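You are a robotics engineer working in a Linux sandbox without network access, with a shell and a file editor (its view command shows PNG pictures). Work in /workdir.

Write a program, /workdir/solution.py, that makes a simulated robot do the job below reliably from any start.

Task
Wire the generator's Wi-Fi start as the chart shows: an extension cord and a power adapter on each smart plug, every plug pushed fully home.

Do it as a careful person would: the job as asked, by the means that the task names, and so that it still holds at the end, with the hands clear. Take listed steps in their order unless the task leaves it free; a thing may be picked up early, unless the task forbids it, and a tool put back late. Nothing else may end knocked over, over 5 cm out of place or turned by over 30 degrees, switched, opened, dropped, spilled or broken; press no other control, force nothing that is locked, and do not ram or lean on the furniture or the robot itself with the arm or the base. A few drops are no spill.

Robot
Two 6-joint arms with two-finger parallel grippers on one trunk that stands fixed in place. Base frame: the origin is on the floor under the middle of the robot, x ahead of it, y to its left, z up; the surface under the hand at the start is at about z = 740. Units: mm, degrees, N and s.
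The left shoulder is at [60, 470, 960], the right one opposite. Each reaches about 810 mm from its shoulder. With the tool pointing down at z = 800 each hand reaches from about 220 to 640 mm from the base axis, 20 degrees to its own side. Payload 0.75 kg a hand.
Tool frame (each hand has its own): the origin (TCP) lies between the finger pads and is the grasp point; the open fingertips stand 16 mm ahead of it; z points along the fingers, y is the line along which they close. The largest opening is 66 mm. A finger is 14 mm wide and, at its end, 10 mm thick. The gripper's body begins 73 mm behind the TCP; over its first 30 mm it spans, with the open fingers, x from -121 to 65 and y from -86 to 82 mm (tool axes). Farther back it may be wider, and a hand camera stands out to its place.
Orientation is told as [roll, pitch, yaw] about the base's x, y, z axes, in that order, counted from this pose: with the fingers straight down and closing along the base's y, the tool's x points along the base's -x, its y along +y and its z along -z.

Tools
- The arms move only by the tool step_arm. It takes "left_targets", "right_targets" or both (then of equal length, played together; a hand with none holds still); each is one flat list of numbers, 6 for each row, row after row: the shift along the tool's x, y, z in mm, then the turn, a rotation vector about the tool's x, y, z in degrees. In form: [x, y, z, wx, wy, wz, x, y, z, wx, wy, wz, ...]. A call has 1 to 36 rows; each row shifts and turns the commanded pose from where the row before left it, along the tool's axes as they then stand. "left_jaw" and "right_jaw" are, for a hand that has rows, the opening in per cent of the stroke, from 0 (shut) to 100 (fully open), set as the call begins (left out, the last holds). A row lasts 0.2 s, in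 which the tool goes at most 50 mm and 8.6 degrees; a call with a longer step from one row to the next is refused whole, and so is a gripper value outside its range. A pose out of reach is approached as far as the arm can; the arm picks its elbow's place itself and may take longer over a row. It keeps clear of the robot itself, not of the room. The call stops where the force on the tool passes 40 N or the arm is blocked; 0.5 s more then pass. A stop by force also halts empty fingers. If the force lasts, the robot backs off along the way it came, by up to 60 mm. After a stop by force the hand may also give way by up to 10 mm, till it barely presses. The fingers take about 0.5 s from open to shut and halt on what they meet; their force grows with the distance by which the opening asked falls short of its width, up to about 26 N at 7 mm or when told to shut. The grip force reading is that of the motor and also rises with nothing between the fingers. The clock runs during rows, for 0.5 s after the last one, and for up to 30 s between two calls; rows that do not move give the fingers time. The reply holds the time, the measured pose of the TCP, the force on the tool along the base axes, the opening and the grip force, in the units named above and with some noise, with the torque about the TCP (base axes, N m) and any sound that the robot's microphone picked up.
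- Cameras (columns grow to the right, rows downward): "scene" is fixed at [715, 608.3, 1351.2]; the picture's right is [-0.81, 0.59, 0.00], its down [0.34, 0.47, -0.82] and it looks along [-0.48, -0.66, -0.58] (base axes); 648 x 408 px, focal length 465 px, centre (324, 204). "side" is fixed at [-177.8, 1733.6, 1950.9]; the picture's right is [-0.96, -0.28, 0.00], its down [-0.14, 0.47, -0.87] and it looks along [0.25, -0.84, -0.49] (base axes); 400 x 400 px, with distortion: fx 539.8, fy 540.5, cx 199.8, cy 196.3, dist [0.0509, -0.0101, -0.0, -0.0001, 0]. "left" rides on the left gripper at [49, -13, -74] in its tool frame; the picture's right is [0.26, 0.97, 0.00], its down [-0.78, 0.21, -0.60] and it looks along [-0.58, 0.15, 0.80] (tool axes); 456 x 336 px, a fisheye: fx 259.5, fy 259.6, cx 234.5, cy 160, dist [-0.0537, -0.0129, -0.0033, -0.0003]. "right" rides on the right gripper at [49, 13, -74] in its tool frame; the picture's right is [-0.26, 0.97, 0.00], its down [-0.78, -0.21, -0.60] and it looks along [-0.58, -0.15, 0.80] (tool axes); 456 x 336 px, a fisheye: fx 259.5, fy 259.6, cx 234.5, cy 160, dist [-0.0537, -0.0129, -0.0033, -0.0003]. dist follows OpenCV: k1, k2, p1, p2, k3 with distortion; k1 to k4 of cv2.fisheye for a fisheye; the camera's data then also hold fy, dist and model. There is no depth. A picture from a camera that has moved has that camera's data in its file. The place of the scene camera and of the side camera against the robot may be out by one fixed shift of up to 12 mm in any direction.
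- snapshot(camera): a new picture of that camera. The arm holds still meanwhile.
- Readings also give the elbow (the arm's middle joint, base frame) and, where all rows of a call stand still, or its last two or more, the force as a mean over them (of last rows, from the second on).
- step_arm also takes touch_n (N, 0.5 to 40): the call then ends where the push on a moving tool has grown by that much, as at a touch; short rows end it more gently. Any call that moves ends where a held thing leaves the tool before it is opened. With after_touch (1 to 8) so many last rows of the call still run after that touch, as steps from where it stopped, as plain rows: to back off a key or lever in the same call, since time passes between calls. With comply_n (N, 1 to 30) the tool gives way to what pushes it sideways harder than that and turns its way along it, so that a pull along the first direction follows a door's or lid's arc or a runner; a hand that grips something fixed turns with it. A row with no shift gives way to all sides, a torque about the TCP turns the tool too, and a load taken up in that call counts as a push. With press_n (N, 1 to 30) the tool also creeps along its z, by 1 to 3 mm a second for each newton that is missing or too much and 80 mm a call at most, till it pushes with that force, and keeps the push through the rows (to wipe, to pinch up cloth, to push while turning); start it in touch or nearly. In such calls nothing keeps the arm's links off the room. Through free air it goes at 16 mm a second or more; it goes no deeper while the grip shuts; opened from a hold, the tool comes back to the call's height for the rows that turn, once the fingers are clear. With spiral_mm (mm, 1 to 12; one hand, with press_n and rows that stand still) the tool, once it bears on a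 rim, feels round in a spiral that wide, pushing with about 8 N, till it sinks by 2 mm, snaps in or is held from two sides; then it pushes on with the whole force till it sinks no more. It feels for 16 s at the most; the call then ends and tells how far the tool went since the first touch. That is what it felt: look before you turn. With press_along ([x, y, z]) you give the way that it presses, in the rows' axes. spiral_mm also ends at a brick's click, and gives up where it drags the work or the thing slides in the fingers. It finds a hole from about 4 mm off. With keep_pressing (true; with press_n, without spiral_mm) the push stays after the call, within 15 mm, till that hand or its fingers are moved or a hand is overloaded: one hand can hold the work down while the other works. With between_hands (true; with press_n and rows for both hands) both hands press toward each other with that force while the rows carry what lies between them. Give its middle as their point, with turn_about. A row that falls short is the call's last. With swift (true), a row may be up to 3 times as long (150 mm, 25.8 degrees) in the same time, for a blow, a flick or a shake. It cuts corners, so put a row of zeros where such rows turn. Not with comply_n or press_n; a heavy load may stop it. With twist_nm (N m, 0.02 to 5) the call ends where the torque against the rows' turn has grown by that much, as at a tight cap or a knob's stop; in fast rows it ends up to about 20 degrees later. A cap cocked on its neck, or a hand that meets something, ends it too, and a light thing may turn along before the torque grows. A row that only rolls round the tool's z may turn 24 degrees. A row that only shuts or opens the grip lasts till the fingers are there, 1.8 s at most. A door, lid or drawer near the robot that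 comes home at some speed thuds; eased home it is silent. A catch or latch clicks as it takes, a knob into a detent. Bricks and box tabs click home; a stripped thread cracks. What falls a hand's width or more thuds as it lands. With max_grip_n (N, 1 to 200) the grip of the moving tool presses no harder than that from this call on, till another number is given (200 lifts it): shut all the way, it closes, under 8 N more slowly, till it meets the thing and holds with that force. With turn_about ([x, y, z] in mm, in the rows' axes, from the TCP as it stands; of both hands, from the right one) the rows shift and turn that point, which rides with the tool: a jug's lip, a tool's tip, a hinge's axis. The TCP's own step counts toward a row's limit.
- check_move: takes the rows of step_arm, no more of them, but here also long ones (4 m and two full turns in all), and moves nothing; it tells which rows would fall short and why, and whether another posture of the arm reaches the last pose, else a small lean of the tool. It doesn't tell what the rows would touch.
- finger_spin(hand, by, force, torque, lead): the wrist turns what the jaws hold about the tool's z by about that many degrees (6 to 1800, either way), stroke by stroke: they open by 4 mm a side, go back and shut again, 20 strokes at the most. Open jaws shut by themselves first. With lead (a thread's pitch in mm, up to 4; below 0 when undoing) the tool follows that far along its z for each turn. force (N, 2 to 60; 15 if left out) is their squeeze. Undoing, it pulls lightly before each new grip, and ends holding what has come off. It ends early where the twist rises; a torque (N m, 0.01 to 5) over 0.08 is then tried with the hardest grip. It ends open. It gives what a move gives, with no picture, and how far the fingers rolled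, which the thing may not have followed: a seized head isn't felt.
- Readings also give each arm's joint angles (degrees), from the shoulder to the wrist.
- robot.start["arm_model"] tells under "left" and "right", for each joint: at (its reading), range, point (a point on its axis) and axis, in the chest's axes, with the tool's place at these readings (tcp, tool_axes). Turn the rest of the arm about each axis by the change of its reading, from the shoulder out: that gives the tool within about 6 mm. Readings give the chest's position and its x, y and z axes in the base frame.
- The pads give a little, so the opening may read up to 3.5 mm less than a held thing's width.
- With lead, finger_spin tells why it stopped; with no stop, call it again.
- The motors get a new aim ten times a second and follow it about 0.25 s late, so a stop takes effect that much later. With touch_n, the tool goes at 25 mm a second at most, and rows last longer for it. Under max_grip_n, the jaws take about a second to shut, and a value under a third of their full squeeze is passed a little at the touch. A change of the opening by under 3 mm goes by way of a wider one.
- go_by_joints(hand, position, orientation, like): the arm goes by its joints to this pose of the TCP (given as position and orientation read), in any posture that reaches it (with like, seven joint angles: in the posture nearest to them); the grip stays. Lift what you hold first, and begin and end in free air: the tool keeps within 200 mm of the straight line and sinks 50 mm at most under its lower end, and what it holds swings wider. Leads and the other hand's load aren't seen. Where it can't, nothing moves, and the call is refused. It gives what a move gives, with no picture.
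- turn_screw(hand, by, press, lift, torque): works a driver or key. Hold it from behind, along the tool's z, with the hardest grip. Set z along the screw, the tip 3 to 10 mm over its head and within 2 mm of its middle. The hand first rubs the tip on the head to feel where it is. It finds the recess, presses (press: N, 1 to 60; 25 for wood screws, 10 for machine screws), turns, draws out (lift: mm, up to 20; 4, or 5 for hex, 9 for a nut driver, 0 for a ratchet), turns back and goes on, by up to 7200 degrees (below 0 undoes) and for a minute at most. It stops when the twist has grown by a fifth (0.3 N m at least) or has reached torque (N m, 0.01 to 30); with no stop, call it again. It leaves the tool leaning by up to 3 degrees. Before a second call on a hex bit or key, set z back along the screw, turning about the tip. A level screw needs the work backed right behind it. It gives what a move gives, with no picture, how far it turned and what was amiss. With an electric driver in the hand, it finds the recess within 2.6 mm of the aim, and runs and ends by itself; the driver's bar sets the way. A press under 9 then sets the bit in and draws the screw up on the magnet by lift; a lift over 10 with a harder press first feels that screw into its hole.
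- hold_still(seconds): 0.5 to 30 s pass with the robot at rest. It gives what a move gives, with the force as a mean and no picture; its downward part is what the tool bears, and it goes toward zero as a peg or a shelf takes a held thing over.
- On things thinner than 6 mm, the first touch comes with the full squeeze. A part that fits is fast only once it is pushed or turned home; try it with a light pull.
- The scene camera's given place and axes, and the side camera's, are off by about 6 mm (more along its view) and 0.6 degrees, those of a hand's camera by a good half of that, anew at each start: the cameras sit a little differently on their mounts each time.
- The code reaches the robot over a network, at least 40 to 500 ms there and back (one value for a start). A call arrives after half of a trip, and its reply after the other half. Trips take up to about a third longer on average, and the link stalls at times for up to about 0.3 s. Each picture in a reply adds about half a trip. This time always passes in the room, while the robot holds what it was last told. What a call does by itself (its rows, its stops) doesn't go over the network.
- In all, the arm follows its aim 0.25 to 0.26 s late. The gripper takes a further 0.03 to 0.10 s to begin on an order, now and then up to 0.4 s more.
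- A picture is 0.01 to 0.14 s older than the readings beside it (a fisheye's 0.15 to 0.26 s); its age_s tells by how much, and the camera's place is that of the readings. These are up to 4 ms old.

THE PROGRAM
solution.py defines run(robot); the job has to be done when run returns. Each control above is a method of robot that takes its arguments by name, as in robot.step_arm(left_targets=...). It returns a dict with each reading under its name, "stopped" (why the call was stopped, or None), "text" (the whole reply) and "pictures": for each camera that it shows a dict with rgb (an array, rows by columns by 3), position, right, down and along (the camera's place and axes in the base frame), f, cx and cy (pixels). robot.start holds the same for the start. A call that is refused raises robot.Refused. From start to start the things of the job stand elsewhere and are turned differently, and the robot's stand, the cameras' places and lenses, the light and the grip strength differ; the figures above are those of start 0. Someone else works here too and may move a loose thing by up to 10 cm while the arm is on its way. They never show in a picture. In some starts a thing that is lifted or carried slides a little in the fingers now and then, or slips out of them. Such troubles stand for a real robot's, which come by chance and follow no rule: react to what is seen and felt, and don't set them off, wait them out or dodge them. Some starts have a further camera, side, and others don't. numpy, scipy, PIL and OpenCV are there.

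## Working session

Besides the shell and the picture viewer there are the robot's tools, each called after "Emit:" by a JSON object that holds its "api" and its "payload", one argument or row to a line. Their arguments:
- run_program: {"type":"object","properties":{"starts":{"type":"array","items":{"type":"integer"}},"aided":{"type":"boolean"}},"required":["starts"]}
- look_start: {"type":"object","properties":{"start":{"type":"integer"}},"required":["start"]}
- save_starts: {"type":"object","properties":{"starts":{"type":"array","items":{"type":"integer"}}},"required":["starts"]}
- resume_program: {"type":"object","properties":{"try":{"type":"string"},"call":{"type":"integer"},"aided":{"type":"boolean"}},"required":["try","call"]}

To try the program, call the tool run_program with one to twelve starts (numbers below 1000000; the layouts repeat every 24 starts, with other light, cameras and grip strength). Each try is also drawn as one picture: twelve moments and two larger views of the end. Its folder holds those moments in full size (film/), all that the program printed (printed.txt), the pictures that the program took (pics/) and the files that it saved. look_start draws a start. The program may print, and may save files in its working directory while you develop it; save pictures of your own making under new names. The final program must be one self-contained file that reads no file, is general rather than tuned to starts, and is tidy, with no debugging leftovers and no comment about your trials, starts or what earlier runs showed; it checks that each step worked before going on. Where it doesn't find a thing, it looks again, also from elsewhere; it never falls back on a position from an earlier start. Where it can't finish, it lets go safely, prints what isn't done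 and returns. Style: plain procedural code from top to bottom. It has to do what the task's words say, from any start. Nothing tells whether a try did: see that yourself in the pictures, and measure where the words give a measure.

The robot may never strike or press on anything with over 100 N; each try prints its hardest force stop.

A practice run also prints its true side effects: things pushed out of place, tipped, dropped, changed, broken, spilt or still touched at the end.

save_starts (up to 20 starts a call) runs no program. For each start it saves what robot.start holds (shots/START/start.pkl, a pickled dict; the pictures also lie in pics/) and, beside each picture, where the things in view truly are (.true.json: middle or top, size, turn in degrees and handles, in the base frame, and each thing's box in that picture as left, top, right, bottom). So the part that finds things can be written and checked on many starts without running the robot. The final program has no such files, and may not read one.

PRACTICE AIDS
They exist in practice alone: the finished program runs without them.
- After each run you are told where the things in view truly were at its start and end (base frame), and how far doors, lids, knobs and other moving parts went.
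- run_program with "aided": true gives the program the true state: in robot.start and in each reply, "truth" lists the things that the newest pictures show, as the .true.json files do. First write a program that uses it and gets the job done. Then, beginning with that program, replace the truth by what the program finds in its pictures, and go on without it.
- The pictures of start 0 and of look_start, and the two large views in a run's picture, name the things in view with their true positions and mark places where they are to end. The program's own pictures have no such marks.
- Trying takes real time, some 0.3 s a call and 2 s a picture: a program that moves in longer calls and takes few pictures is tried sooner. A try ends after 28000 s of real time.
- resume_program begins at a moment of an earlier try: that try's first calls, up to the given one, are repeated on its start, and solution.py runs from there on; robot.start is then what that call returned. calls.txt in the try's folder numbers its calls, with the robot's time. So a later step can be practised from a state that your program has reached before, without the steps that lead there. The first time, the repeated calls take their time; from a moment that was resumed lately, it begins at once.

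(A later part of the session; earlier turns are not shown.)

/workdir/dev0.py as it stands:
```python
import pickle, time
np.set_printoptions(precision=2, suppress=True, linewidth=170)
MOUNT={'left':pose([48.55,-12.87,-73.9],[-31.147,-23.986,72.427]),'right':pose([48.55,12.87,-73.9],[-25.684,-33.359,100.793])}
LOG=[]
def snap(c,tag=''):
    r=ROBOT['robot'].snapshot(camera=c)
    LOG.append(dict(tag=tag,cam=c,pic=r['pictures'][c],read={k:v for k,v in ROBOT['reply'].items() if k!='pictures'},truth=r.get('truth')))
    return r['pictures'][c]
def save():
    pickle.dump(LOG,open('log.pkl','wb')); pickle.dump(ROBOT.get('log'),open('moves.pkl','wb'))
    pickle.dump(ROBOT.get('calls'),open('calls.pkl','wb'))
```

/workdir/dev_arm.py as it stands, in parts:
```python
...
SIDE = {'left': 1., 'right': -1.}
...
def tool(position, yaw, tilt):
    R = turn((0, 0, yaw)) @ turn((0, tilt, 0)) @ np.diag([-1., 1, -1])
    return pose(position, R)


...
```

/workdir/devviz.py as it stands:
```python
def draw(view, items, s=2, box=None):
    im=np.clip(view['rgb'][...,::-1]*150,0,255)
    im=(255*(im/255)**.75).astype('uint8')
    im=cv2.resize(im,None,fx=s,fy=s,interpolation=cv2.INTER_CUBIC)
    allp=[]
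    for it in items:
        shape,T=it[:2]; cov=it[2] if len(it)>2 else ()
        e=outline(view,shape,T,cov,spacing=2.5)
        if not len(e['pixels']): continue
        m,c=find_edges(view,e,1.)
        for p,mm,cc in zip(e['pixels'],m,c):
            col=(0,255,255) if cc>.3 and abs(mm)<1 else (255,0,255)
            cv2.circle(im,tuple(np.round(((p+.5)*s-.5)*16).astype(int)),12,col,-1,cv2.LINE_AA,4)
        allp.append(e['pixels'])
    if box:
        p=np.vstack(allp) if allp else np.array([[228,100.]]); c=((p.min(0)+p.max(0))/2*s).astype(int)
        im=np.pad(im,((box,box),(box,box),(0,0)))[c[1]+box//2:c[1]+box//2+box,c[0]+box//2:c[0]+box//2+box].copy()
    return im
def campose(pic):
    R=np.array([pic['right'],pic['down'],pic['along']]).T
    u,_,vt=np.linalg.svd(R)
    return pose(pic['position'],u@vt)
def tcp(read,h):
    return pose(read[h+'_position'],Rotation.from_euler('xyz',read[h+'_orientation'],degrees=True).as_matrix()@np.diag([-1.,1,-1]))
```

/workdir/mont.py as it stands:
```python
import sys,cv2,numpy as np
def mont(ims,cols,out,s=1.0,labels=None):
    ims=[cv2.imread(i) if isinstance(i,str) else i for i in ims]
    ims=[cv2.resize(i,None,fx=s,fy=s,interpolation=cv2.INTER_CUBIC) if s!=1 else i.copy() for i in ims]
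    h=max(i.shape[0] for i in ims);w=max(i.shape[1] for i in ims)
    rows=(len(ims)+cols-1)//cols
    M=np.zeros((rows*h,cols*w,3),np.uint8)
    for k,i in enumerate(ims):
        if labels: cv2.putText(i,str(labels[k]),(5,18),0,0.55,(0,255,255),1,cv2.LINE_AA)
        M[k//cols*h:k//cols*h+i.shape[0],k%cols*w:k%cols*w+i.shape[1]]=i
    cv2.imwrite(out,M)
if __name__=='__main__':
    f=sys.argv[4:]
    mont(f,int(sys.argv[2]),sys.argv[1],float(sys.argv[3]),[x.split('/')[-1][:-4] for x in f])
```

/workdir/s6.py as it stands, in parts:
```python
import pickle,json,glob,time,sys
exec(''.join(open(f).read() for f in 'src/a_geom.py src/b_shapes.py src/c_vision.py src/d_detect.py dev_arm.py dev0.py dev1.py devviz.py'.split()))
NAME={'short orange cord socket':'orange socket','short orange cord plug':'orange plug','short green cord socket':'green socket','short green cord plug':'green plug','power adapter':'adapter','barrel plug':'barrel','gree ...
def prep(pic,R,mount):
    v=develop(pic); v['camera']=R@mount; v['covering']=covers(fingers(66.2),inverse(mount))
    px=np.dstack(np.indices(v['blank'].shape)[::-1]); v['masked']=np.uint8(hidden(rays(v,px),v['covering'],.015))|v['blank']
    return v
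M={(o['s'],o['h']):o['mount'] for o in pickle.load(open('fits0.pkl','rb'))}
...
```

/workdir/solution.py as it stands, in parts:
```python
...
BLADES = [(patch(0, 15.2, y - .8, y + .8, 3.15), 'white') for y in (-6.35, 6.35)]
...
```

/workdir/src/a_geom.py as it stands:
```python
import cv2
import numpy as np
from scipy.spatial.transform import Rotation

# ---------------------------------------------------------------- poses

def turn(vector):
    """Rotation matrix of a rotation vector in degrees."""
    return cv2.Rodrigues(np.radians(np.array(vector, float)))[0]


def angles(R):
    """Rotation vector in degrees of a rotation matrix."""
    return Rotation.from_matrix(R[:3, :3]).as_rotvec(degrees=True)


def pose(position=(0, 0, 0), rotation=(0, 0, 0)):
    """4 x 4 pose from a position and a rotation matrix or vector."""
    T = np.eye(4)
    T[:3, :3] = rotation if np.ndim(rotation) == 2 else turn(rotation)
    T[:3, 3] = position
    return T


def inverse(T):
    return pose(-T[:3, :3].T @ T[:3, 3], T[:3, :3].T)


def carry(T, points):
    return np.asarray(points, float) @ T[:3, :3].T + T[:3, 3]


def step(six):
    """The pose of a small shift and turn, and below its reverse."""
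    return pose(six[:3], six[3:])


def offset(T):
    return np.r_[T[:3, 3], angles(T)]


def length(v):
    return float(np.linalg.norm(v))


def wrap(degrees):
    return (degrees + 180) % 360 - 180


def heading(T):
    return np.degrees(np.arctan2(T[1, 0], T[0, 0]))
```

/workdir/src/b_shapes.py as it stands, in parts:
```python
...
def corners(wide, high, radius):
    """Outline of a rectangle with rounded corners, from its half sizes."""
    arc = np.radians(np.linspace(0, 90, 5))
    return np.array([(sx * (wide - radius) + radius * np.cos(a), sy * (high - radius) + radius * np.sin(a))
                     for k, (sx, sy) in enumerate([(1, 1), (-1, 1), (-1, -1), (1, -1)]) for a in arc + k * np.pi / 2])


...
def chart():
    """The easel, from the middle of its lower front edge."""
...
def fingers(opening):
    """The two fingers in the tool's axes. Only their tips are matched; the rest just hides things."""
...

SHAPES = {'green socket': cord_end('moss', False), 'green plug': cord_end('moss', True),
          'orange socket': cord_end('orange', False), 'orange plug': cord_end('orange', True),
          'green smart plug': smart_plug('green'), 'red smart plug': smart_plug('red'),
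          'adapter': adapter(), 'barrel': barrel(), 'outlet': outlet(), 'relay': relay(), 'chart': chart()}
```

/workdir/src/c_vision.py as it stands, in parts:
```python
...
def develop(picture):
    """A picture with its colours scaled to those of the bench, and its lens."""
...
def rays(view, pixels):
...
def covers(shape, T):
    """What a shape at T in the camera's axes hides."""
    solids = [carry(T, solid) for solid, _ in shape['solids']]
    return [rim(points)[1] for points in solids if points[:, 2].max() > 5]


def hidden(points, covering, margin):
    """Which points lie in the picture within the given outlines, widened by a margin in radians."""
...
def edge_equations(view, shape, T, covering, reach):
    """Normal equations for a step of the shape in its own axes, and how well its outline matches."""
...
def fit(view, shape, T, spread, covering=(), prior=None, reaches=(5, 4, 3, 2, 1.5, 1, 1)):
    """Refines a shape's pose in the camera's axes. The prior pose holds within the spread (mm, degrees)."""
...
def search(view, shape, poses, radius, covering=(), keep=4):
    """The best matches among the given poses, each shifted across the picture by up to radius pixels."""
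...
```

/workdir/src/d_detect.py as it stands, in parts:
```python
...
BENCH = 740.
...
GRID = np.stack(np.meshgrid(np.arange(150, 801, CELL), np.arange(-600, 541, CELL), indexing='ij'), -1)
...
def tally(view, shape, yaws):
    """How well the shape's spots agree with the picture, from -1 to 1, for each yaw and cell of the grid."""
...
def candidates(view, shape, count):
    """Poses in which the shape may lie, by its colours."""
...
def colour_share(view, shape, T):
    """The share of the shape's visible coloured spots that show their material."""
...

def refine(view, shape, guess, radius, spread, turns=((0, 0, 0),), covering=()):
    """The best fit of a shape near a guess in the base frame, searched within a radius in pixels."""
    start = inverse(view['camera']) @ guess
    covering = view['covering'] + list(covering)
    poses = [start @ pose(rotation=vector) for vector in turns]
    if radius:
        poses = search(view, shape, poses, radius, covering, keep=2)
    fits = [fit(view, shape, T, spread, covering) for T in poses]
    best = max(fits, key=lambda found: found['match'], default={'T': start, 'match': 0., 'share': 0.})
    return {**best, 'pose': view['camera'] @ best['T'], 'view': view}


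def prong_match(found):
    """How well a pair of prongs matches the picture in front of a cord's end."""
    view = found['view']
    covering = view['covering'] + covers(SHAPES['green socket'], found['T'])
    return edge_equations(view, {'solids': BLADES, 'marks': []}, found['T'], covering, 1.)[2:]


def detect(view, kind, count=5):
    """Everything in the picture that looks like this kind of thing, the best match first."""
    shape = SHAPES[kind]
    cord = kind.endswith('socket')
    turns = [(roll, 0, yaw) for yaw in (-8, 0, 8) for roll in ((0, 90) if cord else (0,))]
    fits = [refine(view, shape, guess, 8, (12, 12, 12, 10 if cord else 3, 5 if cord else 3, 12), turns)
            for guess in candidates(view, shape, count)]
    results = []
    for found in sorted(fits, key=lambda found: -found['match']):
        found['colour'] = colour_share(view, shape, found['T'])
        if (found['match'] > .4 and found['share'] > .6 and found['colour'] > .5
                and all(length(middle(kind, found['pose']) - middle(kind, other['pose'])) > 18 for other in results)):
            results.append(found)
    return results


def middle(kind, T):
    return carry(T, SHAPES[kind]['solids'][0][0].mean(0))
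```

```bash
cd /workdir && cat > s8.py <<'E'
exec(open('s6.py').read().split('out=[]')[0])
from mont import mont
ims=[]
for s,i in ((10,4),(16,0),(14,1),(17,1),(33,1),(15,3)):
    st=pickle.load(open(f'shots/{s}/start.pkl','rb'))
    V=[(st['pictures'][h],tcp(st,h),M[s,h]) for h in SIDE]
    for f in glob.glob(f'runs/022_start{s}/log.pkl'):
        V+=[(l['pic'],tcp(l['read'],l['cam']),l['mount']) for l in pickle.load(open(f,'rb')) if l['tag']=='survey']
    v=prep(*V[i]); it=[]
    for k in ('adapter','barrel','red smart plug','orange socket'):
        for r in detect(v,k): it.append((SHAPES[k],r['T'],v['covering'])); print(s,i,k,'%.2f %.2f'%(r['match'],r['share']),r['pose'][:3,3],round(heading(r['pose'])))
    ims.append(draw(v,it,1.33))
mont(ims,3,'v/a.png')
print(offset(inverse(MOUNT['right'])@M[17,'right']))
E
python3 s8.py 0
```

```text
10 4 adapter 0.95 1.00 [ 333.64 -257.76  746.16] -83
10 4 barrel 0.98 0.83 [ 396.85 -233.86  745.33] -83
10 4 red smart plug 0.97 0.63 [546.39   7.92 755.26] 95
16 0 adapter 0.89 1.00 [ 468.28 -217.28  743.9 ] -64
16 0 adapter 0.42 1.00 [ 459.45 -181.98  749.91] 31
16 0 barrel 0.97 1.00 [406.66 -38.43 743.38] 95
16 0 barrel 0.49 1.00 [252.77 230.93 746.71] -88
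16 0 red smart plug 0.91 0.82 [591.25  40.89 753.52] 114
16 0 orange socket 0.99 0.82 [311.2   31.99 745.15] -105
16 0 orange socket 0.98 1.00 [364.39   9.59 747.06] -110
16 0 orange socket 0.51 1.00 [317.49  81.89 751.31] 93
16 0 orange socket 0.47 1.00 [371.61  57.07 751.23] 94
14 1 adapter 0.96 0.96 [ 476.66 -104.8   756.67] 75
14 1 adapter 0.73 1.00 [ 335.49 -281.95  755.81] -119
14 1 barrel 0.99 1.00 [ 539.33 -121.24  746.46] 74
14 1 barrel 0.99 1.00 [ 408.46 -282.66  745.76] 60
14 1 barrel 0.41 1.00 [ 555.49 -323.49  746.85] -90
14 1 orange socket 0.65 1.00 [370.06  30.31 752.45] -116
14 1 orange socket 0.56 1.00 [417.78   3.77 753.34] -125
14 1 orange socket 0.53 1.00 [385.01  71.48 752.04] 77
17 1 adapter 0.92 1.00 [ 359.42 -253.09  759.74] 99
17 1 adapter 0.87 1.00 [ 485.61 -138.33  755.32] 121
17 1 barrel 0.96 1.00 [ 426.92 -245.16  746.93] 102
17 1 barrel 0.94 1.00 [ 541.92 -107.04  747.79] 124
17 1 red smart plug 0.68 1.00 [607.86 -18.18 758.41] 71
17 1 orange socket 0.43 0.67 [424.53  62.02 744.19] -137
33 1 adapter 0.76 0.62 [ 310.22 -280.57  756.86] 62
33 1 adapter 0.49 1.00 [ 696.2  -363.56  763.59] 91
33 1 adapter 0.46 1.00 [ 676.51 -363.68  764.94] 90
33 1 barrel 0.94 1.00 [ 365.05 -309.14  747.55] 65
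33 1 barrel 0.72 1.00 [ 467.93 -111.09  746.48] -179
33 1 barrel 0.52 1.00 [ 326.48 -119.52  746.24] 153
33 1 red smart plug 0.65 0.73 [ 504.93 -116.71  755.14] -96
15 3 barrel 0.46 1.00 [464.72 -16.37 744.71] -63
15 3 orange socket 0.97 1.00 [537.47 130.04 750.82] -88
15 3 orange socket 0.92 0.82 [576.47 146.33 751.36] -57
15 3 orange socket 0.42 1.00 [551.6  191.71 752.55] 60
[-0.05 -2.86 -2.79  0.14  0.02  0.34]
```

View /workdir/v/a.png

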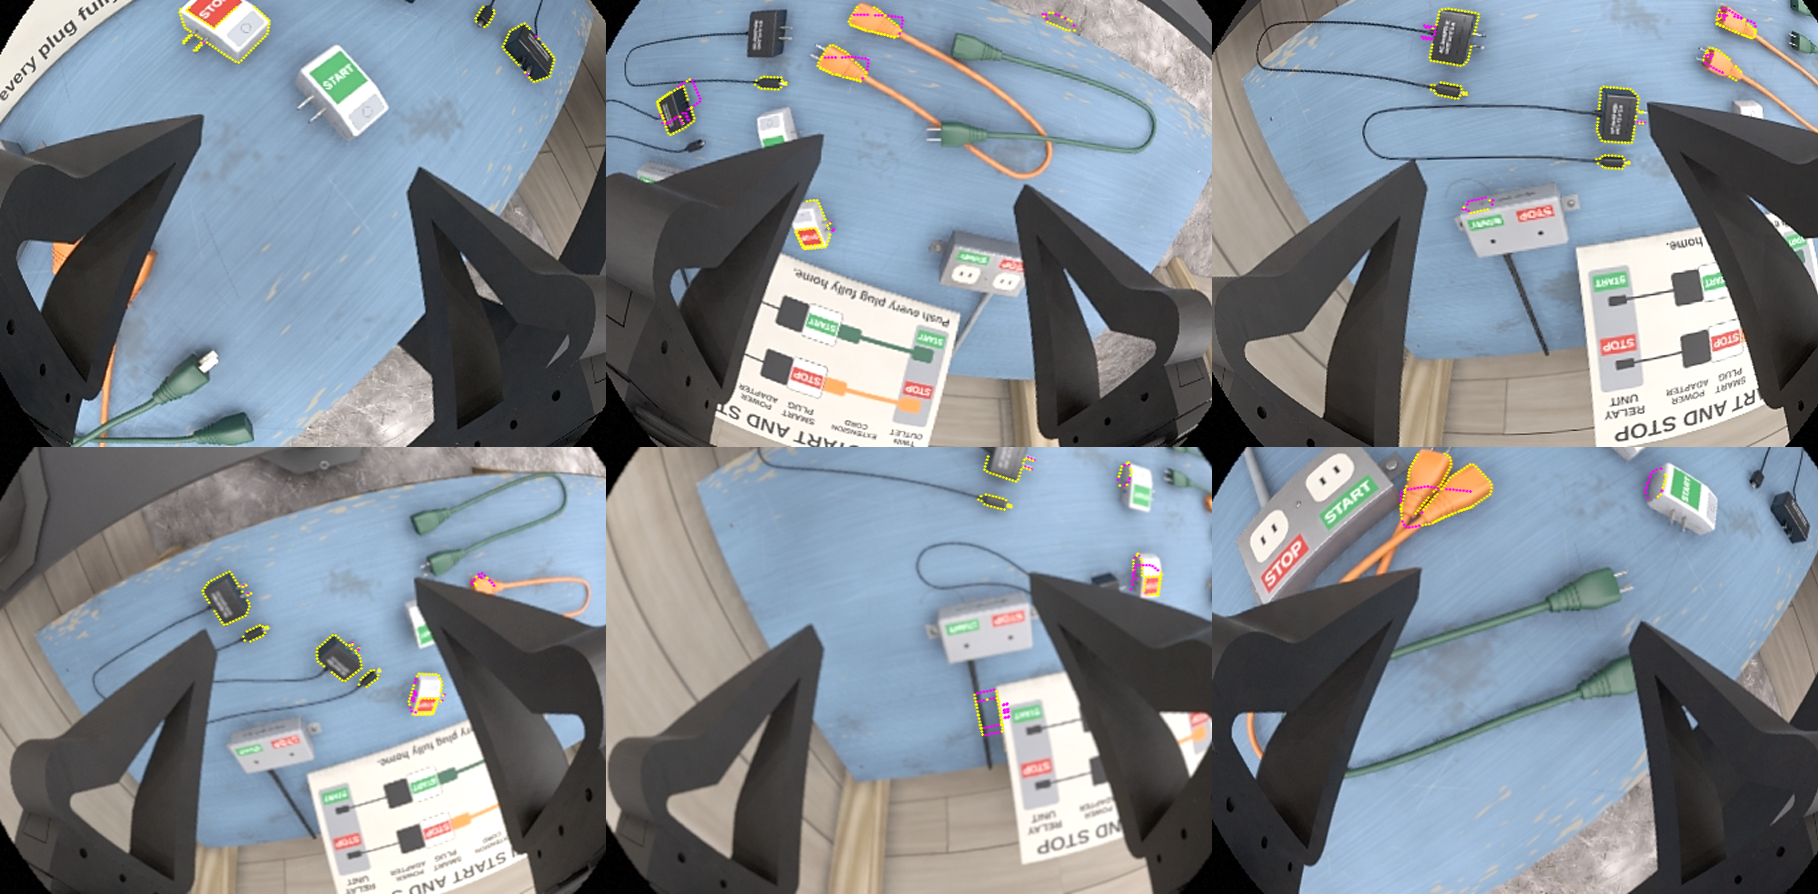

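```bash
cd /workdir && cat > src/e_arms.py <<'E'


# ---------------------------------------------------------------- the arms
# Joint angles and tool poses are the true ones: the readings plus the bias that the cameras reveal.

SIDE = {'left': 1., 'right': -1.}
OTHER = {'left': 'right', 'right': 'left'}
LINKS = [(2, (0, 0, 0)), (1, (60, 0, 300)), (1, (0, 0, 0)), (0, (300, 0, 0)), (1, (0, 0, 0)), (0, (200, 0, 0))]
WRIST_TO_TOOL = np.array([[0., 0, 1], [0, 1, 0], [-1, 0, 0]])
LOWEST = np.array([-170, -100, -85, -170, 12, -170.])
HIGHEST = np.array([170, 68, 85, 170, 120, 170.])
STIFFNESS = np.array([150, 300, 300, 60, 130, 12.5])  # N m a radian
FRICTION = np.array([.16, 1., .35, .1, .17, .1])  # degrees by which a joint trails its aim
SAG = np.array([.05, -.7, .2, 0, -.1, 0])
STROKE = 66.2
ROBOT = {}
ARMS = {}


class Trouble(Exception):
    """A step went wrong and has to be tried again."""


def frames(hand, joints):
    """The frame of each joint and, last, of the tool."""
    result = [pose((60, 470 * SIDE[hand], 960))]
    for (axis, link), angle in zip(LINKS, joints):
        R = turn(np.eye(3)[axis] * angle)
        result.append(result[-1] @ pose(R @ link, R))
    return result[:-1] + [result[-1] @ pose(rotation=WRIST_TO_TOOL)]


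def forward(hand, joints):
    return frames(hand, joints)[-1]


def solve(hand, T):
    """Joint angles for a tool pose. One out of reach gets a stretched elbow, beyond its range."""
    wrist = T[:3, 3] - 200 * T[:3, 2] - (60, 470 * SIDE[hand], 960)
    upper, bend, span = np.hypot(60, 300), np.arctan2(60, 300), length(wrist)
    shoulder = np.arccos(min((upper ** 2 + span ** 2 - 300 ** 2) / (2 * upper * span), 1))
    elbow = np.arccos(max((upper ** 2 + 300 ** 2 - span ** 2) / (2 * upper * 300), -1))
    rise = np.arctan2(wrist[2], length(wrist[:2]))
    q = np.degrees([np.arctan2(wrist[1], wrist[0]), np.pi / 2 - rise - shoulder - bend, np.pi / 2 - elbow + bend])
    R = (turn((0, 0, q[0])) @ turn((0, q[1] + q[2], 0))).T @ T[:3, :3] @ WRIST_TO_TOOL.T
    return np.r_[q, np.degrees([np.arctan2(R[1, 0], -R[2, 0]), np.arccos(np.clip(R[0, 0], -1, 1)),
                                np.arctan2(R[0, 1], R[0, 2])])]


def slack(joints):
    """Degrees left to the nearest limit. A nearly stretched elbow counts as one."""
    return min((joints - LOWEST).min(), (HIGHEST - joints).min(), (joints[2] + 58) / 2)


def jacobian(hand, joints, point):
    """Shift (mm a radian) and turn of a point that rides with the tool, for each joint, in base axes."""
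    chain = frames(hand, joints)
    axes = np.array([T[:3, axis] for T, (axis, _) in zip(chain, LINKS)])
    return np.c_[np.cross(axes, point - np.array([T[:3, 3] for T in chain[:-1]])), axes].T


def leaning(position, direction, tilt):
    """A tool pose with the fingers leaning toward a direction. A positive tilt puts the camera on top."""
    return pose(position, turn((0, 0, direction + 180)) @ turn((0, tilt, 0)) @ np.diag([-1., 1, -1]))


def raised(T, height):
    return pose((0, 0, height)) @ T


def read_joints(hand):
    reply = ROBOT['reply']
    R = Rotation.from_euler('xyz', reply[hand + '_orientation'], degrees=True).as_matrix()
    return solve(hand, pose(reply[hand + '_position'], R @ np.diag([-1., 1, -1])))


def joints_now(hand):
    return read_joints(hand) + ARMS[hand]['bias']


def tool_now(hand):
    return forward(hand, joints_now(hand))


def opening_now(hand):
    return ROBOT['reply'][hand + '_opening']


def aim_for(hand, joints, way=0):
    """The aim that leaves the joints at these angles when each comes from the given way (-1 to 1)."""
    low, high = ARMS[hand]['lead']
    return joints - ARMS[hand]['bias'] + (low + high) / 2 + (high - low) / 2 * way


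def divide(hand, waypoints, pace):
    """Joint angles along the waypoints in steps of at most pace mm, and a turn to match."""
    path = []
    for a, b in zip(waypoints, waypoints[1:]):
        poses = [forward(hand, a + (b - a) * t) for t in np.linspace(0, 1, 9)]
        steps = np.array([offset(inverse(p) @ q) for p, q in zip(poses, poses[1:])]) * 8
        count = int(max(np.linalg.norm(steps[:, :3], axis=1).max() / pace, abs(b - a).max() / 12,
                        np.linalg.norm(steps[:, 3:], axis=1).max() / min(7, pace / 2))) + 1
        path += [a + (b - a) * (k + 1) / count for k in range(count)]
    return path


def drive(aims, pace=35, rest=2, **options):
    """Takes one or both arms through lists of aims, and notes what is heard."""
    paths = {hand: divide(hand, [ARMS[hand]['aim']] + list(aims[hand]), pace) for hand in aims}
    count = max(map(len, paths.values())) + rest
    for first in range(0, count, 36):
        for hand, path in paths.items():
            part = (path + path[-1:] * count)[first:min(first + 36, count)]
            poses = [forward(hand, q) for q in [ARMS[hand]['aim']] + part]
            options[hand + '_targets'] = [float(v) for a, b in zip(poses, poses[1:]) for v in offset(inverse(a) @ b)]
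            ARMS[hand]['aim'] = part[-1]
        reply = ROBOT['reply'] = ROBOT['robot'].step_arm(**options)
        ROBOT['snapped'] |= 'snap' in str(reply.get('heard'))
        if reply['stopped'] or 'out of reach' in reply['text']:
            for hand in paths:
                ARMS[hand]['aim'] = read_joints(hand)
            raise Trouble(reply['stopped'] or 'the arm fell short')


def jaw(hand, opening):
    return {hand + '_jaw': float(np.clip(100 * opening / STROKE, 0, 100))}


def grip(hand, opening):
    drive({hand: [ARMS[hand]['aim']]}, rest=4, **jaw(hand, opening))


def learn_lead(hand, way, gain):
    """Notes how far the joints that have just turned the given way trail their aims."""
    arm = ARMS[hand]
    miss = np.clip(arm['aim'] - aim_for(hand, joints_now(hand), way), -1, 1)
    arm['lead'] += gain * miss * abs(way) * np.where([way < 0, way > 0], 1, .5)


def follow(hand, waypoints, pace=35, **options):
    """Goes through lists of joint angles in free air."""
    changes = np.diff([joints_now(hand)] + list(waypoints), axis=0)
    drive({hand: [aim_for(hand, q, np.clip(change / .05, -1, 1)) for q, change in zip(waypoints, changes)]},
          pace, **options)


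def line(hand, start, end):
    """Joint angles along a straight line between two tool poses."""
    change = offset(inverse(start) @ end)
    count = int(length(change[:3]) / 20 + length(change[3:]) / 10) + 1
    return [solve(hand, start @ step(change * (k + 1) / count)) for k in range(count)]


def go_straight(hand, T, pace=15, **options):
    follow(hand, line(hand, tool_now(hand), T), pace, **options)


def run_up(hand, T, direction):
    """Comes to a pose with every joint turning the way it will go on along a direction, so friction is repeatable."""
    q = solve(hand, T)
    rate = solve(hand, pose(direction) @ T) - q
    way = np.where(rate < 0, -1., 1.)
    back = way * np.maximum(5 * abs(rate), .3)
    drive({hand: [aim_for(hand, q - back, -way)] * 2 + [aim_for(hand, q - back * t, way) for t in (1, .7, .4, .15, 0)]},
          pace=12)
    learn_lead(hand, way, .75)


def go_on(hand, T, pace=4):
    """Continues a run-up to a pose."""
    q = joints_now(hand)
    drive({hand: [ARMS[hand]['aim'] + waypoint - q for waypoint in line(hand, tool_now(hand), T)]}, pace)


def give(hand, point, force):
    """How far the joints' aims must lead to push with a force (N) at a point."""
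    return np.degrees(jacobian(hand, joints_now(hand), point)[:3].T @ force / 1000 / STIFFNESS)


def relax(hands):
    """Lets the arms stay where they are without pushing."""
    drive({hand: [aim_for(hand, joints_now(hand))] for hand in hands}, pace=4)
E
cat > src/f_room.py <<'E'


# ---------------------------------------------------------------- what is where, and keeping clear of it

PLACES = {}  # each thing's pose
SEATS = {}  # for what is plugged in: its host, and its pose in the host's axes


def kind_of(name):
    return name if name in SHAPES else name.split()[-1]


def family(name):
    """'cord', 'smart plug', 'adapter', 'barrel' or the name of a fixture."""
    kind = kind_of(name)
    return 'smart plug' if 'smart' in kind else 'cord' if ' ' in kind else kind


def members(name):
    """A thing and what is plugged into it, each with its pose in the thing's axes."""
    return [(name, np.eye(4))] + [(other, T) for other, (host, T) in SEATS.items() if host == name]


def note_place(name, T):
    for other, inside in members(name):
        PLACES[other] = T @ inside


def shape_of(name):
    """A thing's shape with what is plugged into it."""
    shape = SHAPES[kind_of(name)]
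    if len(members(name)) == 1:
        return shape
    solids = [(carry(T, solid), mix) for other, T in members(name)
              for solid, mix in SHAPES[kind_of(other)]['solids'] if len(solid) > 4]
    hosts = members(name) if family(name) == 'smart plug' else members(name)[:1]
    return {**shape, 'solids': solids,
            'spots': [(tuple(carry(T, point).round(1)), material, sign) for other, T in hosts
                      for point, material, sign in SHAPES[kind_of(other)]['spots'] if sign > 0 and material != 'bench']}


def brick(low, high, count=(2, 2, 2)):
    return np.stack(np.meshgrid(*map(np.linspace, low, high, count)), -1).reshape(-1, 3)


@cache
def bounds(kind):
    """The corners of a simple solid around a kind of thing."""
    solids = [solid for solid, mix in SHAPES[kind]['solids'] if mix]
    return brick(np.vstack(solids).min(0), np.vstack(solids).max(0)) if solids else SHAPES[kind]['solids'][0][0]


def walls(points):
    """Twelve planes that bound a solid with up to eight corners."""
    return np.resize(ConvexHull(points).equations, (12, 4))


HAND_BLOCKS = [(np.eye(4), (-26, -86, -104), (26, 86, -73), (4, 11, 3)),
               (np.eye(4), (-33, -33, -235), (33, 33, -104), (3, 3, 7)),
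               (pose((-88, 0, -114), (0, 27, 0)), (-24, -25, -23), (24, 25, 23), (4, 4, 4)),
               (pose((54, 0, -79)), (-24, -25, -12), (14, 25, 12), (4, 4, 3))]


def finger_points(opening):
    return np.array([(x * (7 + (16 - z) / 3), side * (opening / 2 + y * (10 - min(z, 0) * .42)), z)
                     for z in (16, 8, 0, -10, -22, -35, -48, -62) for x in (-1, -.33, .33, 1)
                     for y in (0, .5, 1) for side in (-1, 1)])


@cache
def hand_points(opening):
    """Points all over the hand, in the tool's axes."""
    return np.vstack([finger_points(opening)] + [carry(T, brick(*block)) for T, *block in HAND_BLOCKS])


def load_points(name):
    """Points all over a thing and what is plugged into it, in its own axes."""
    return np.vstack([carry(T, brick(bounds(kind_of(other))[0], bounds(kind_of(other))[-1], (5, 4, 3)))
                      for other, T in members(name)])


def laden_points(hand):
    """Points all over a hand and what it holds, in the tool's axes."""
    arm = ARMS[hand]
    points = hand_points(round(opening_now(hand)))
    return np.vstack([points, carry(arm['grasp'], load_points(arm['holds']))]) if arm['holds'] else points


def obstacles(without=(), hands=()):
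    """The things that lie about, except the named ones, and the given hands, as bounding planes."""
    skipped = [other for name in [*without, *(arm['holds'] for arm in ARMS.values())] if name
               for other, _ in members(name)]
    solids = [carry(T, bounds(kind_of(name))) for name, T in PLACES.items() if name not in skipped]
    for hand in hands:
        fingers_and_load = laden_points(hand)[laden_points(hand)[:, 2] > -65]
        blocks = [carry(T, brick(low, high)) for T, low, high, _ in HAND_BLOCKS]
        solids += [carry(tool_now(hand), points)
                   for points in blocks + [brick(fingers_and_load.min(0), fingers_and_load.max(0))]]
    return np.array([walls(points) for points in solids]).reshape(-1, 12, 4)


def clearance(points, room):
    """The least distance from the points to the obstacles; below zero inside one."""
    if not len(room):
        return np.inf
    return float((room.reshape(-1, 4) @ np.c_[points, np.ones(len(points))].T).reshape(len(room), 12, -1).max(1).min())


def ease(hand, poses, points, room, floor=3):
    """How freely a hand takes all these poses: 1 with room to spare, below 0 not at all."""
    result = min(1, *[slack(solve(hand, T)) / 12 for T in poses])
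    for T in poses:
        if result > 0:
            placed = carry(T, points)
            result = min(result, (clearance(placed, room) - 2) / 10, (placed[:, 2].min() - BENCH - floor) * 10)
    return result


def travel(hand, goal, pace=35, **options):
    """Goes to a tool pose up, over and down, as low as keeps clear of everything."""
    room, points, start = obstacles(hands=[OTHER[hand]]), laden_points(hand), tool_now(hand)
    routes = []
    for rise in (0, 30, 60, 100, 150):
        top = min(start[2, 3], goal[2, 3]) + rise
        first, last = (raised(T, max(0, top - T[2, 3])) for T in (start, goal))
        over = [solve(hand, first), solve(hand, last)]
        path = divide(hand, over, 20)
        gaps = [min(clearance(placed, room), placed[:, 2].min() - BENCH)
                for placed in (carry(forward(hand, q), points) for q in path)]
        if rise == 0 or min(map(slack, over)) > -8:
            routes.append((min(min(gaps), 22) - rise / 25,
                           line(hand, start, first)[:int(top - start[2, 3] > 1) * 99] + over[1:]
                           + line(hand, last, goal)[:int(top - goal[2, 3] > 1) * 99]))
    follow(hand, max(routes, key=lambda route: route[0])[1], pace, **options)
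E
python3 - <<'E'
s=open('/workdir/src/a_geom.py').read()
s=s.replace('''import cv2
import numpy as np
from scipy.spatial.transform import Rotation
''','''from functools import cache
from itertools import permutations, product

import cv2
import numpy as np
from scipy.spatial import ConvexHull
from scipy.spatial.transform import Rotation

''')
open('/workdir/src/a_geom.py','w').write(s)
E
python3 - <<'E'
import pickle
st=pickle.load(open('/workdir/shots/0/start.pkl','rb'))
for j in st['arm_model']['left']['joints'] if 'joints' in st['arm_model']['left'] else [st['arm_model']['left']]: print(j)
print(st.keys())
c=pickle.load(open('/workdir/runs/020_start0/calls.pkl','rb'))
print([ (x[1].get('heard'),x[1]['stopped']) for x in c if x[1].get('heard') or x[1]['stopped']], c[-1][1].keys())
E
```

```text
{'at': [54.4, 28.36, 0.0, 60.2, -0.03, 92.18, 54.35], 'range': [[-175.0, 175.0], [-104.0, 70.0], [0.0, 0.0], [2.0, 178.0], [-175.0, 175.0], [-105.0, 126.0], [-175.0, 175.0]], 'point': [[60.0, 470.0, -48.1], [60.0, 470.0, 0.0], [60.0, 470.0, 0.0], [173.4, 311.5, 235.7], [289.8, 148.9, 240.7], [348.0, 67.7, 243.2], [347.3, 68.8, 138.5]], 'axis': [[0.0, 0.0, -1.0], [0.8131, 0.5821, 0.0], [0.0, 0.0, 0.0], [0.8131, 0.5821, 0.0], [-0.5819, 0.8129, -0.0251], [0.8131, 0.5821, 0.0005], [0.0071, -0.0107, 0.9999]], 'slides': [False, False, False, False, False, False, False], 'tcp': [346.7, 69.8, 43.5], 'tool_axes': [[-1.0, 0.0001, 0.0063], [0.0002, 0.9999, 0.0107], [-0.0063, 0.0107, -0.9999]]}
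dict_keys(['stopped', 'text', 'time', 'left_position', 'left_orientation', 'left_force', 'left_torque', 'left_opening', 'left_finger_force', 'left_joint angles', 'left_elbow', 'right_position', 'right_orientation', 'right_force', 'right_torque', 'right_opening', 'right_finger_force', 'right_joint angles', 'right_elbow', 'chest position', 'chest axes', 'pictures', 'arm_model'])
[('snap', None)] dict_keys(['stopped', 'text', 'time', 'left_position', 'left_orientation', 'left_force', 'left_mean force', 'left_torque', 'left_opening', 'left_finger_force', 'left_joint angles', 'left_elbow', 'right_position', 'right_orientation', 'right_force', 'right_mean force', 'right_torque', 'right_opening', 'right_finger_force', 'right_joint angles', 'right_elbow', "left joints allow a turn about the tool's z of", "right joints allow a turn about the tool's z of", 'chest position', 'chest axes'])
```

```bash
cd /workdir && python3 - <<'E'
s=open('src/d_detect.py').read()
s=s[:s.index('def refine(')]+'''def refine(view, shape, guess, radius, spread, turns=((0, 0, 0),), covering=()):
    """The best fit of a shape near a guess in the base frame, searched within a radius in pixels."""
    start = inverse(view['camera']) @ guess
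    covering = view['covering'] + list(covering)
    poses = [start @ pose(rotation=vector) for vector in turns]
    if radius:
        poses = search(view, shape, poses, radius, covering, keep=2)
    fits = [fit(view, shape, T, spread, covering) for T in poses]
    best = max(fits, key=lambda found: found['match'], default={'T': start, 'match': 0., 'share': 0.})
    return {**best, 'view': view}


def seen_pose(found):
    return found['view']['camera'] @ found['T']


def middle(shape, T):
    return carry(T, shape['solids'][0][0].mean(0))


def prong_match(found):
    """From -1 to 1: whether a pair of prongs shows in front of a cord's end."""
    covering = found['view']['covering'] + covers(SHAPES['green socket'], found['T'])
    match, share = edge_equations(found['view'], {'solids': BLADES, 'marks': []}, found['T'], covering, 1.)[2:]
    return np.clip((match - .3) * 4, -1, 1) * share


def detect(view, shape, round_shape):
    """Fits of the shape wherever its colours suggest it. A round shape may lie on its side or askew."""
    turns = [(roll, 0, yaw) for yaw in (-8, 0, 8) for roll in ((0, 90) if round_shape else (0,))]
    spread = (12, 12, 12, 10, 6, 12) if round_shape else (12, 12, 12, 3, 3, 12)
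    about_face = pose(middle(shape, np.eye(4)) * (2, 2, 0), (0, 0, 180))
    results = []
    for guess in candidates(view, shape, 5):
        found = refine(view, shape, guess, 8, spread, turns)
        if found['match'] > .45 and not round_shape:
            found = max(found, refine(view, shape, seen_pose(found) @ about_face, 0, spread), key=lambda f: f['match'])
        if found['match'] > .5 and found['share'] > .55 and colour_share(view, shape, found['T']) > .55:
            sight = seen_pose(found)[:3, 3] - view['camera'][:3, 3]
            steep = min(1, -sight[2] / length(sight) + .2)
            results.append({**found, 'quality': found['match'] * found['share'] ** .5 * steep})
    return results
'''
open('src/d_detect.py','w').write(s)
E
cat > src/g_look.py <<'E'


# ---------------------------------------------------------------- looking

ALIKE = [('green socket', 'green plug'), ('orange socket', 'orange plug'), ('green smart plug',), ('red smart plug',),
         ('START adapter', 'STOP adapter'), ('START barrel', 'STOP barrel')]
FIXTURES = {'outlet': 'left', 'relay': 'right'}
MOUNTS = {'left': pose((48.55, -12.87, -73.9), (-31.147, -23.986, 72.427)),
          'right': pose((48.55, 12.87, -73.9), (-25.684, -33.359, 100.793))}
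BIAS_SPREAD = np.array([.7, .7, .7, 2, 2, 2])


def find_mount(hand, picture):
    """Where the camera truly sits on the hand, from the fingertips in its picture."""
    view, shape, given = develop(picture), fingers(STROKE), inverse(MOUNTS[hand])
    fits = [fit(view, shape, T, (4, 4, 4, .3, .3, .3), prior=given)
            for T in [given] + search(view, shape, [given], 25)]
    return inverse(max(fits, key=lambda found: found['match'])['T'])


def place_camera(view):
    arm = ARMS[view['hand']]
    view['tool'] = forward(view['hand'], view['joints'] + arm['bias'])
    view['camera'] = view['tool'] @ arm['mount']
    view['maps'] = {}


def look(hand, picture=None):
    """A view from a hand's camera, with what the two hands hide in it."""
    view = develop(picture or ROBOT['robot'].snapshot(camera=hand)['pictures'][hand])
    view.update(hand=hand, joints=read_joints(hand))
    place_camera(view)
    other = inverse(view['camera']) @ tool_now(OTHER[hand])
    body = {'solids': [(carry(T, brick(low, high)), None) for T, low, high, _ in HAND_BLOCKS]}
    view['covering'] = (covers(fingers(opening_now(hand)), inverse(ARMS[hand]['mount']))
                        + covers(fingers(opening_now(OTHER[hand])), other) + covers(body, other))
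    pixels = np.dstack(np.indices(view['blank'].shape)[::-1])
    view['masked'] = view['blank'] | hidden(rays(view, pixels), view['covering'], .015)
    return view


def look_at(hand, point, direction, distance):
    """Takes a view of a point from as steeply above as the arm can, leaning about the given way."""
    room, points = obstacles(hands=[OTHER[hand]]), laden_points(hand)
    for swing, tilt in sorted(product((0, 25, -25, 50, -50, 90, -90), (25, 10, -5, -20)),
                              key=lambda choice: abs(choice[0]) / 40 - choice[1] / 15):
        T = leaning((0, 0, 0), direction + swing, tilt)
        T = pose(point - carry(T @ MOUNTS[hand], np.multiply((0, -.17, .985), distance))) @ T
        if ease(hand, [T, raised(T, -25)], points, room) > .7:
            travel(hand, T)
            return look(hand)
    return None


def park(hand):
    travel(hand, leaning((330, 330 * SIDE[hand], 930), -90 * SIDE[hand], 35), **jaw(hand, STROKE))


def sightings(views, name):
    """Everything that the views show of this thing's kind."""
    shape = shape_of(name)
    if family(name) == 'cord':
        shape = SHAPES[name.replace('plug', 'socket')]
    return [found for view in views for found in detect(view, shape, family(name) == 'cord')]


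def plausible(name, found, within):
    """Whether a sighting lies at about the right height, and not on the chart."""
    shape = SHAPES[kind_of(name)]
    centre = middle(shape, seen_pose(found))
    height = seen_pose(found)[2, 3] - BENCH - shape['rest']
    if name in FIXTURES:
        return abs(height) < within and centre[1] * SIDE[FIXTURES[name]] > 80
    on_chart = centre[0] > 650
    if 'chart' in PLACES:
        x, y, _ = carry(inverse(PLACES['chart']), centre)
        on_chart = x > 5 and abs(y) < 225
    return -within < height < within + 30 and not on_chart


def assign(names, seen, least):
    """Gives the best distinct sightings to the loose ones among things that look alike; returns those it placed."""
    shape = SHAPES[kind_of(names[0])]
    held = [arm['holds'] for arm in ARMS.values()]
    loose = [name for name in names if name not in SEATS and name not in held]
    taken = [middle(shape, PLACES[name]) for name in names if name not in loose]
    chosen = []
    for found in sorted(seen, key=lambda found: -found['quality']):
        centre = middle(shape, seen_pose(found))
        if (found['quality'] > least and plausible(names[0], found, 10) and len(chosen) < len(loose)
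                and all(length(centre - other) > 20 for other in taken)):
            taken.append(centre)
            chosen.append(found)

    def cost(name, found):
        way = min(length(seen_pose(found)[:3, 3] - PLACES[name][:3, 3]), 150) if name in PLACES else 0
        return way + (100 * prong_match(found) * (1 if 'socket' in name else -1) if family(name) == 'cord' else 0)

    order = min(permutations(loose, len(chosen)), key=lambda order: sum(map(cost, order, chosen)))
    for name, found in zip(order, chosen):
        note_place(name, seen_pose(found))
    return order


def calibrate_arms(marks):
    """Finds the joints' biases under which all sightings of each flat thing agree and lie level on the bench."""
    names = sorted({name for name, _ in marks})
    starts = {name: seen_pose(found) for name, found in sorted(marks, key=lambda mark: mark[1]['quality'])}
    views = {id(found['view']): found['view'] for _, found in marks}
    noise = np.diag([1, 1, 2, .5, .5, .5])
    weights = [np.linalg.cholesky(np.linalg.inv(np.linalg.inv(found['H'] + 1e-4 * np.eye(6)) + noise)).T
               for _, found in marks]

    def misses(values):
        biases = dict(zip(SIDE, values[:12].reshape(2, 6)))
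        cameras = {key: forward(view['hand'], view['joints'] + biases[view['hand']]) @ ARMS[view['hand']]['mount']
                   for key, view in views.items()}
        lying = {name: pose((x, y, BENCH + SHAPES[kind_of(name)]['rest']), (0, 0, yaw))
                 for name, (x, y, yaw) in zip(names, values[12:].reshape(-1, 3))}
        return np.concatenate([values[:12] / np.tile(BIAS_SPREAD, 2)] + [
            weight @ offset(inverse(cameras[id(found['view'])] @ found['T']) @ lying[name])
            for weight, (name, found) in zip(weights, marks)])

    values = np.concatenate([ARMS[hand]['bias'] for hand in SIDE]
                            + [(*starts[name][:2, 3], heading(starts[name])) for name in names])
    for loss in ('soft_l1', 'cauchy'):
        values = least_squares(misses, values, loss=loss, max_nfev=15).x
    for hand, bias in zip(SIDE, values[:12].reshape(2, 6)):
        ARMS[hand]['bias'] = bias


def find_chart(views):
    yaws = np.arange(-40, 41, 2)
    scores = sum(tally(view, SHAPES['chart'], yaws) for view in views)
    k, i, j = np.unravel_index(np.argmax(scores), scores.shape)
    PLACES['chart'] = pose((*GRID[i, j], BENCH), (0, 0, yaws[k]))


def interpret(views, seen):
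    """Calibrates the arms on what the survey saw and places everything; tells whether all was found."""
    PLACES.clear()
    marks = [(name, found) for name in ('outlet', 'relay', 'green smart plug', 'red smart plug')
             for view in views for found in sorted(seen[name], key=lambda found: -found['quality'])
             if found['view'] is view and found['quality'] > .5 and plausible(name, found, 25)]
    for _ in range(2):
        calibrate_arms(list({(name, id(found['view'])): (name, found) for name, found in marks[::-1]}.values()))
        for view in views:
            place_camera(view)
        PLACES.clear()
        find_chart(views)
        marks = []
        for names in ALIKE + [(name,) for name in FIXTURES]:
            marks += [(name, found) for name in assign(names, seen[names[0]], .55) if family(name) != 'cord'
                      for found in sorted(seen[names[0]], key=lambda found: -found['quality'])
                      if found['quality'] > .5 and length(offset(inverse(PLACES[name]) @ seen_pose(found))) < 20]
    return len(PLACES) == 13


def pair_leads():
    """Each adapter lies side by side with its own barrel plug; the nearer pair is taken for START."""
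    adapters = sorted((PLACES['START adapter'], PLACES['STOP adapter']), key=lambda T: T[0, 3])
    barrels = min(permutations((PLACES['START barrel'], PLACES['STOP barrel'])), key=lambda order: sum(
        np.sqrt(length(offset(inverse(a) @ b) - (0, -64, -9, 0, 0, 0))) for a, b in zip(adapters, order)))
    for label, adapter_pose, barrel_pose in zip(('START', 'STOP'), adapters, barrels):
        PLACES[label + ' adapter'], PLACES[label + ' barrel'] = adapter_pose, barrel_pose


def survey(views):
    """Looks over the bench with both hands, again from other sides while anything is missing."""
    spots_to_see = {'left': [(380, 140, -90), (550, 200, 180), (480, 0, -100), (400, 60, 190)],
                    'right': [(360, -220, 90), (550, -290, 180), (520, -160, 100), (480, -20, 100)]}
    seen = {name: sightings(views, name) for name in [names[0] for names in ALIKE] + list(FIXTURES)}
    for swing, distance in ((0, 270), (-35, 220), (30, 300)):
        for hand in SIDE:
            for x, y, direction in spots_to_see[hand]:
                view = look_at(hand, np.array((x, y, BENCH + 20)), direction + swing * SIDE[hand], distance)
                if view:
                    views.append(view)
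                    for name in seen:
                        seen[name] += sightings([view], name)
            park(hand)
        if interpret(views, seen):
            pair_leads()
            return True
    return False


def find(hand, name):
    """Looks for a thing where it was last seen, then round about, and notes all that it sees."""
    last = middle(SHAPES[kind_of(name)], PLACES[name])
    near = [((0, 0), 0, 200), ((0, 0), -50, 270), ((-60, 70), 0, 250), ((-60, -70), 0, 250), ((70, 0), -90, 250)]
    trips = [(hand, last + (*shift, 0), swing, distance) for shift, swing, distance in near]
    trips += [(looker, np.array((x, y * SIDE[looker], BENCH)), 0, 280) for looker in (hand, OTHER[hand])
              if not ARMS[looker]['holds'] for x in (320, 500) for y in (0, 170, 340)]
    for looker, point, swing, distance in trips:
        if looker != hand:
            park(hand)
        view = look_at(looker, point, (swing - 90) * SIDE[looker], distance)
        placed = [other for names in ALIKE if view and any(other not in SEATS for other in names)
                  for other in assign(names, sightings([view], names[0]), .58 if name in names else .72)]
        if looker != hand:
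            park(looker)
        if name in placed:
            return
    raise Trouble(f'the {name} is nowhere to be seen')


def begin(robot):
    ROBOT.update(robot=robot, reply=robot.start, snapped=False)
    PLACES.clear()
    SEATS.clear()
    for hand in SIDE:
        ARMS[hand] = {'aim': read_joints(hand), 'bias': np.zeros(6), 'holds': None, 'grasp': None,
                      'lead': np.array([SAG - FRICTION, SAG + FRICTION]),
                      'mount': find_mount(hand, robot.start['pictures'][hand])}
    return [look(hand, robot.start['pictures'][hand]) for hand in SIDE]
E
sed -i 's/^from scipy.spatial import ConvexHull/from scipy.optimize import least_squares\nfrom scipy.spatial import ConvexHull/' src/a_geom.py
cat > off.py <<'E'
import pickle,json,glob,time,sys,types
exec(''.join(open(f).read() for f in sorted(glob.glob('/workdir/src/*.py'))))
exec(open('/workdir/devviz.py').read())
from mont import mont
np.set_printoptions(precision=2, suppress=True, linewidth=170)
NAME={'short orange cord socket':'orange socket','short orange cord plug':'orange plug','short green cord socket':'green socket','short green cord plug':'green plug','power adapter':'adapter','barrel plug':'barrel','green taped smart plug':'green smart plug','red taped smart plug':'red smart plug'}
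def truth_pose(t):
    n=t['name']; c=np.array(t['centre'],float)
    if 'smart' in n: return pose(c,(0,0,t['yaw']-90))@pose((10.9,-5.1,0))
    d=10.5 if 'barrel' in n else 15.8 if 'adapter' in n else 25.8 if 'socket' in n else 18.2
    return pose(c,(0,0,t['yaw']+90))@pose((d,0,0))
def truths(s):
    TR={}
    for k in (s%24,s%24+24):
        for f in glob.glob(f'/workdir/shots/{k}/pics/*.true.json') if k==s or s>39 else []:
            for t in json.load(open(f))['things']: TR[t['name'],tuple(t['centre'])]=t
    return list(TR.values())
def fake(s):
    return begin(types.SimpleNamespace(start=pickle.load(open(f'/workdir/shots/{s}/start.pkl','rb'))))
def errors(s):
    out={}
    for n,W in PLACES.items():
        C=[truth_pose(t) for t in truths(s) if NAME.get(t['name'])==kind_of(n)]
        if C: T=min(C,key=lambda T:length(T[:3,3]-W[:3,3])); out[n]=np.r_[W[:3,3]-T[:3,3],wrap(heading(W)-heading(T))].round(1)
    return out
E
cat > s9.py <<'E'
exec(open('off.py').read())
for s in map(int,sys.argv[1:]):
    views=fake(s); t0=time.time()
    L=[l for l in pickle.load(open(f'runs/022_start{s}/log.pkl','rb')) if l['tag']=='survey']
    for i in (1,2,5,6,8,9,10,13):
        ROBOT['reply']=L[i]['read']; views.append(look(L[i]['cam'],L[i]['pic']))
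    seen = {name: sightings(views, name) for name in [names[0] for names in ALIKE] + list(FIXTURES)}; t1=time.time()
    ok=interpret(views,seen); print(s,ok,ARMS['left']['bias'],ARMS['right']['bias'],'%.0f %.0f s'%(t1-t0,time.time()-t1))
    print('  ',*[f'{k}{v}' for k,v in errors(s).items()]); print('  ',*[(n,PLACES[n][:3,3].round(1).tolist(),round(heading(PLACES[n]))) for n in ('outlet','relay','chart')])
E
export OMP_NUM_THREADS=1; python3 s9.py 0 3 & python3 s9.py 10 15; wait
```

```text
10 True [ 0.45 -0.1  -0.15 -1.02  0.33 -1.25] [-0.52 -0.35  0.24  0.93  0.25 -2.39] 34 8 s
   green plug[-51.8   1.9  -6.   70.6] green socket[ 77.5 -56.7  -2.3 108.1] orange socket[ 0.7  0.1 -0.3 -0. ] orange plug[ 3.7  3.  -2.8 -0.2] green smart plug[ 0.7  0.7  0.7 -0.2] red smart plug[ 2.2  0.1  0.2 -0.6] START adapter[ 1.5 -0.2 -1.2 -0.8] STOP adapter[ 1.1 -0.2 -0.5  0.3] START barrel[-0.5  1.6  2.7 -0.5] STOP barrel[-29.5  -9.6   7.  -90.8]
   ('outlet', [598.7, 250.5, 778.2], 0) ('relay', [601.6, -271.2, 777.5], 0) ('chart', [636.0, 45.0, 740.0], -12)
15 True [-0.14  0.    0.01  1.79  1.29 -1.32] [ 1.01 -0.2   0.26 -2.32 -1.02  0.91] 32 8 s
   green socket[-3.   1.6  5.6 -0. ] green plug[-2.   2.5 -1.1 -0. ] orange socket[   1.6  -51.1   -5.2 -178.8] orange plug[  20.5  -29.1   -4.7 -177. ] green smart plug[-0.5  3.3  0.5  0.4] red smart plug[-0.4  3.5  0.5  0.1] START adapter[ 0.7  1.3 -0.5  1.2] STOP adapter[0.6 1.6 1.5 1. ] START barrel[-1.1  3.5 -1.   1.4] STOP barrel[-60.  -36.6  -3.  -90.4]
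   ('outlet', [596.0, 253.8, 778.4], 0) ('relay', [601.8, -268.1, 776.5], 0) ('chart', [624.0, -75.0, 740.0], 14)
0 True [-0.61 -0.45  0.5   0.74 -0.34 -0.17] [ 0.2  -0.24  0.35 -1.7   1.38  0.12] 35 8 s
   green plug[-2.8 -1.1 -2.1 -0.4] green socket[-7.2  0.9 -3.4 -6.7] orange socket[-2.6 -1.5  0.6  0.1] orange plug[-1.9 -3.  -1.6 -0.4] green smart plug[-2.9 -2.2  1.3 -0.8] red smart plug[-3.2 -2.8  0.5 -0.7] START adapter[-3.9 -2.1  0.6 -0.4] STOP adapter[-4.8 -1.9  0.   0.7] START barrel[-4.3 -1.7  4.6  0.2] STOP barrel[-3.3  1.9 -6.9 -0.9]
   ('outlet', [546.5, 197.8, 778.7], 0) ('relay', [545.3, -324.0, 776.1], 0) ('chart', [609.0, -12.0, 740.0], -6)
3 True [ 0.69 -0.37  0.25 -1.5   1.7   0.66] [-0.33 -0.14  0.17  1.11  1.13  1.94] 33 7 s
   green socket[-5.   0.4  0.7  0. ] green plug[-4.6  0.5  1.3  0.5] orange socket[-4.2 -0.7 -1.6 -0.3] orange plug[-2.7  0.5 -2.8  0.2] green smart plug[-5.  -0.  -1.5 -0.4] red smart plug[-5.8  0.9  1.1 -1.4] START adapter[-4.  -0.1 -3.4  0.5] STOP adapter[-3.8  1.6 -2.7  0.2] START barrel[-5.2  3.7  1.   0.5] STOP barrel[-2.2  5.  -1.  -0.3]
   ('outlet', [592.8, 251.7, 778.4], 0) ('relay', [597.2, -268.8, 776.7], 0) ('chart', [693.0, -84.0, 740.0], 2)
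```

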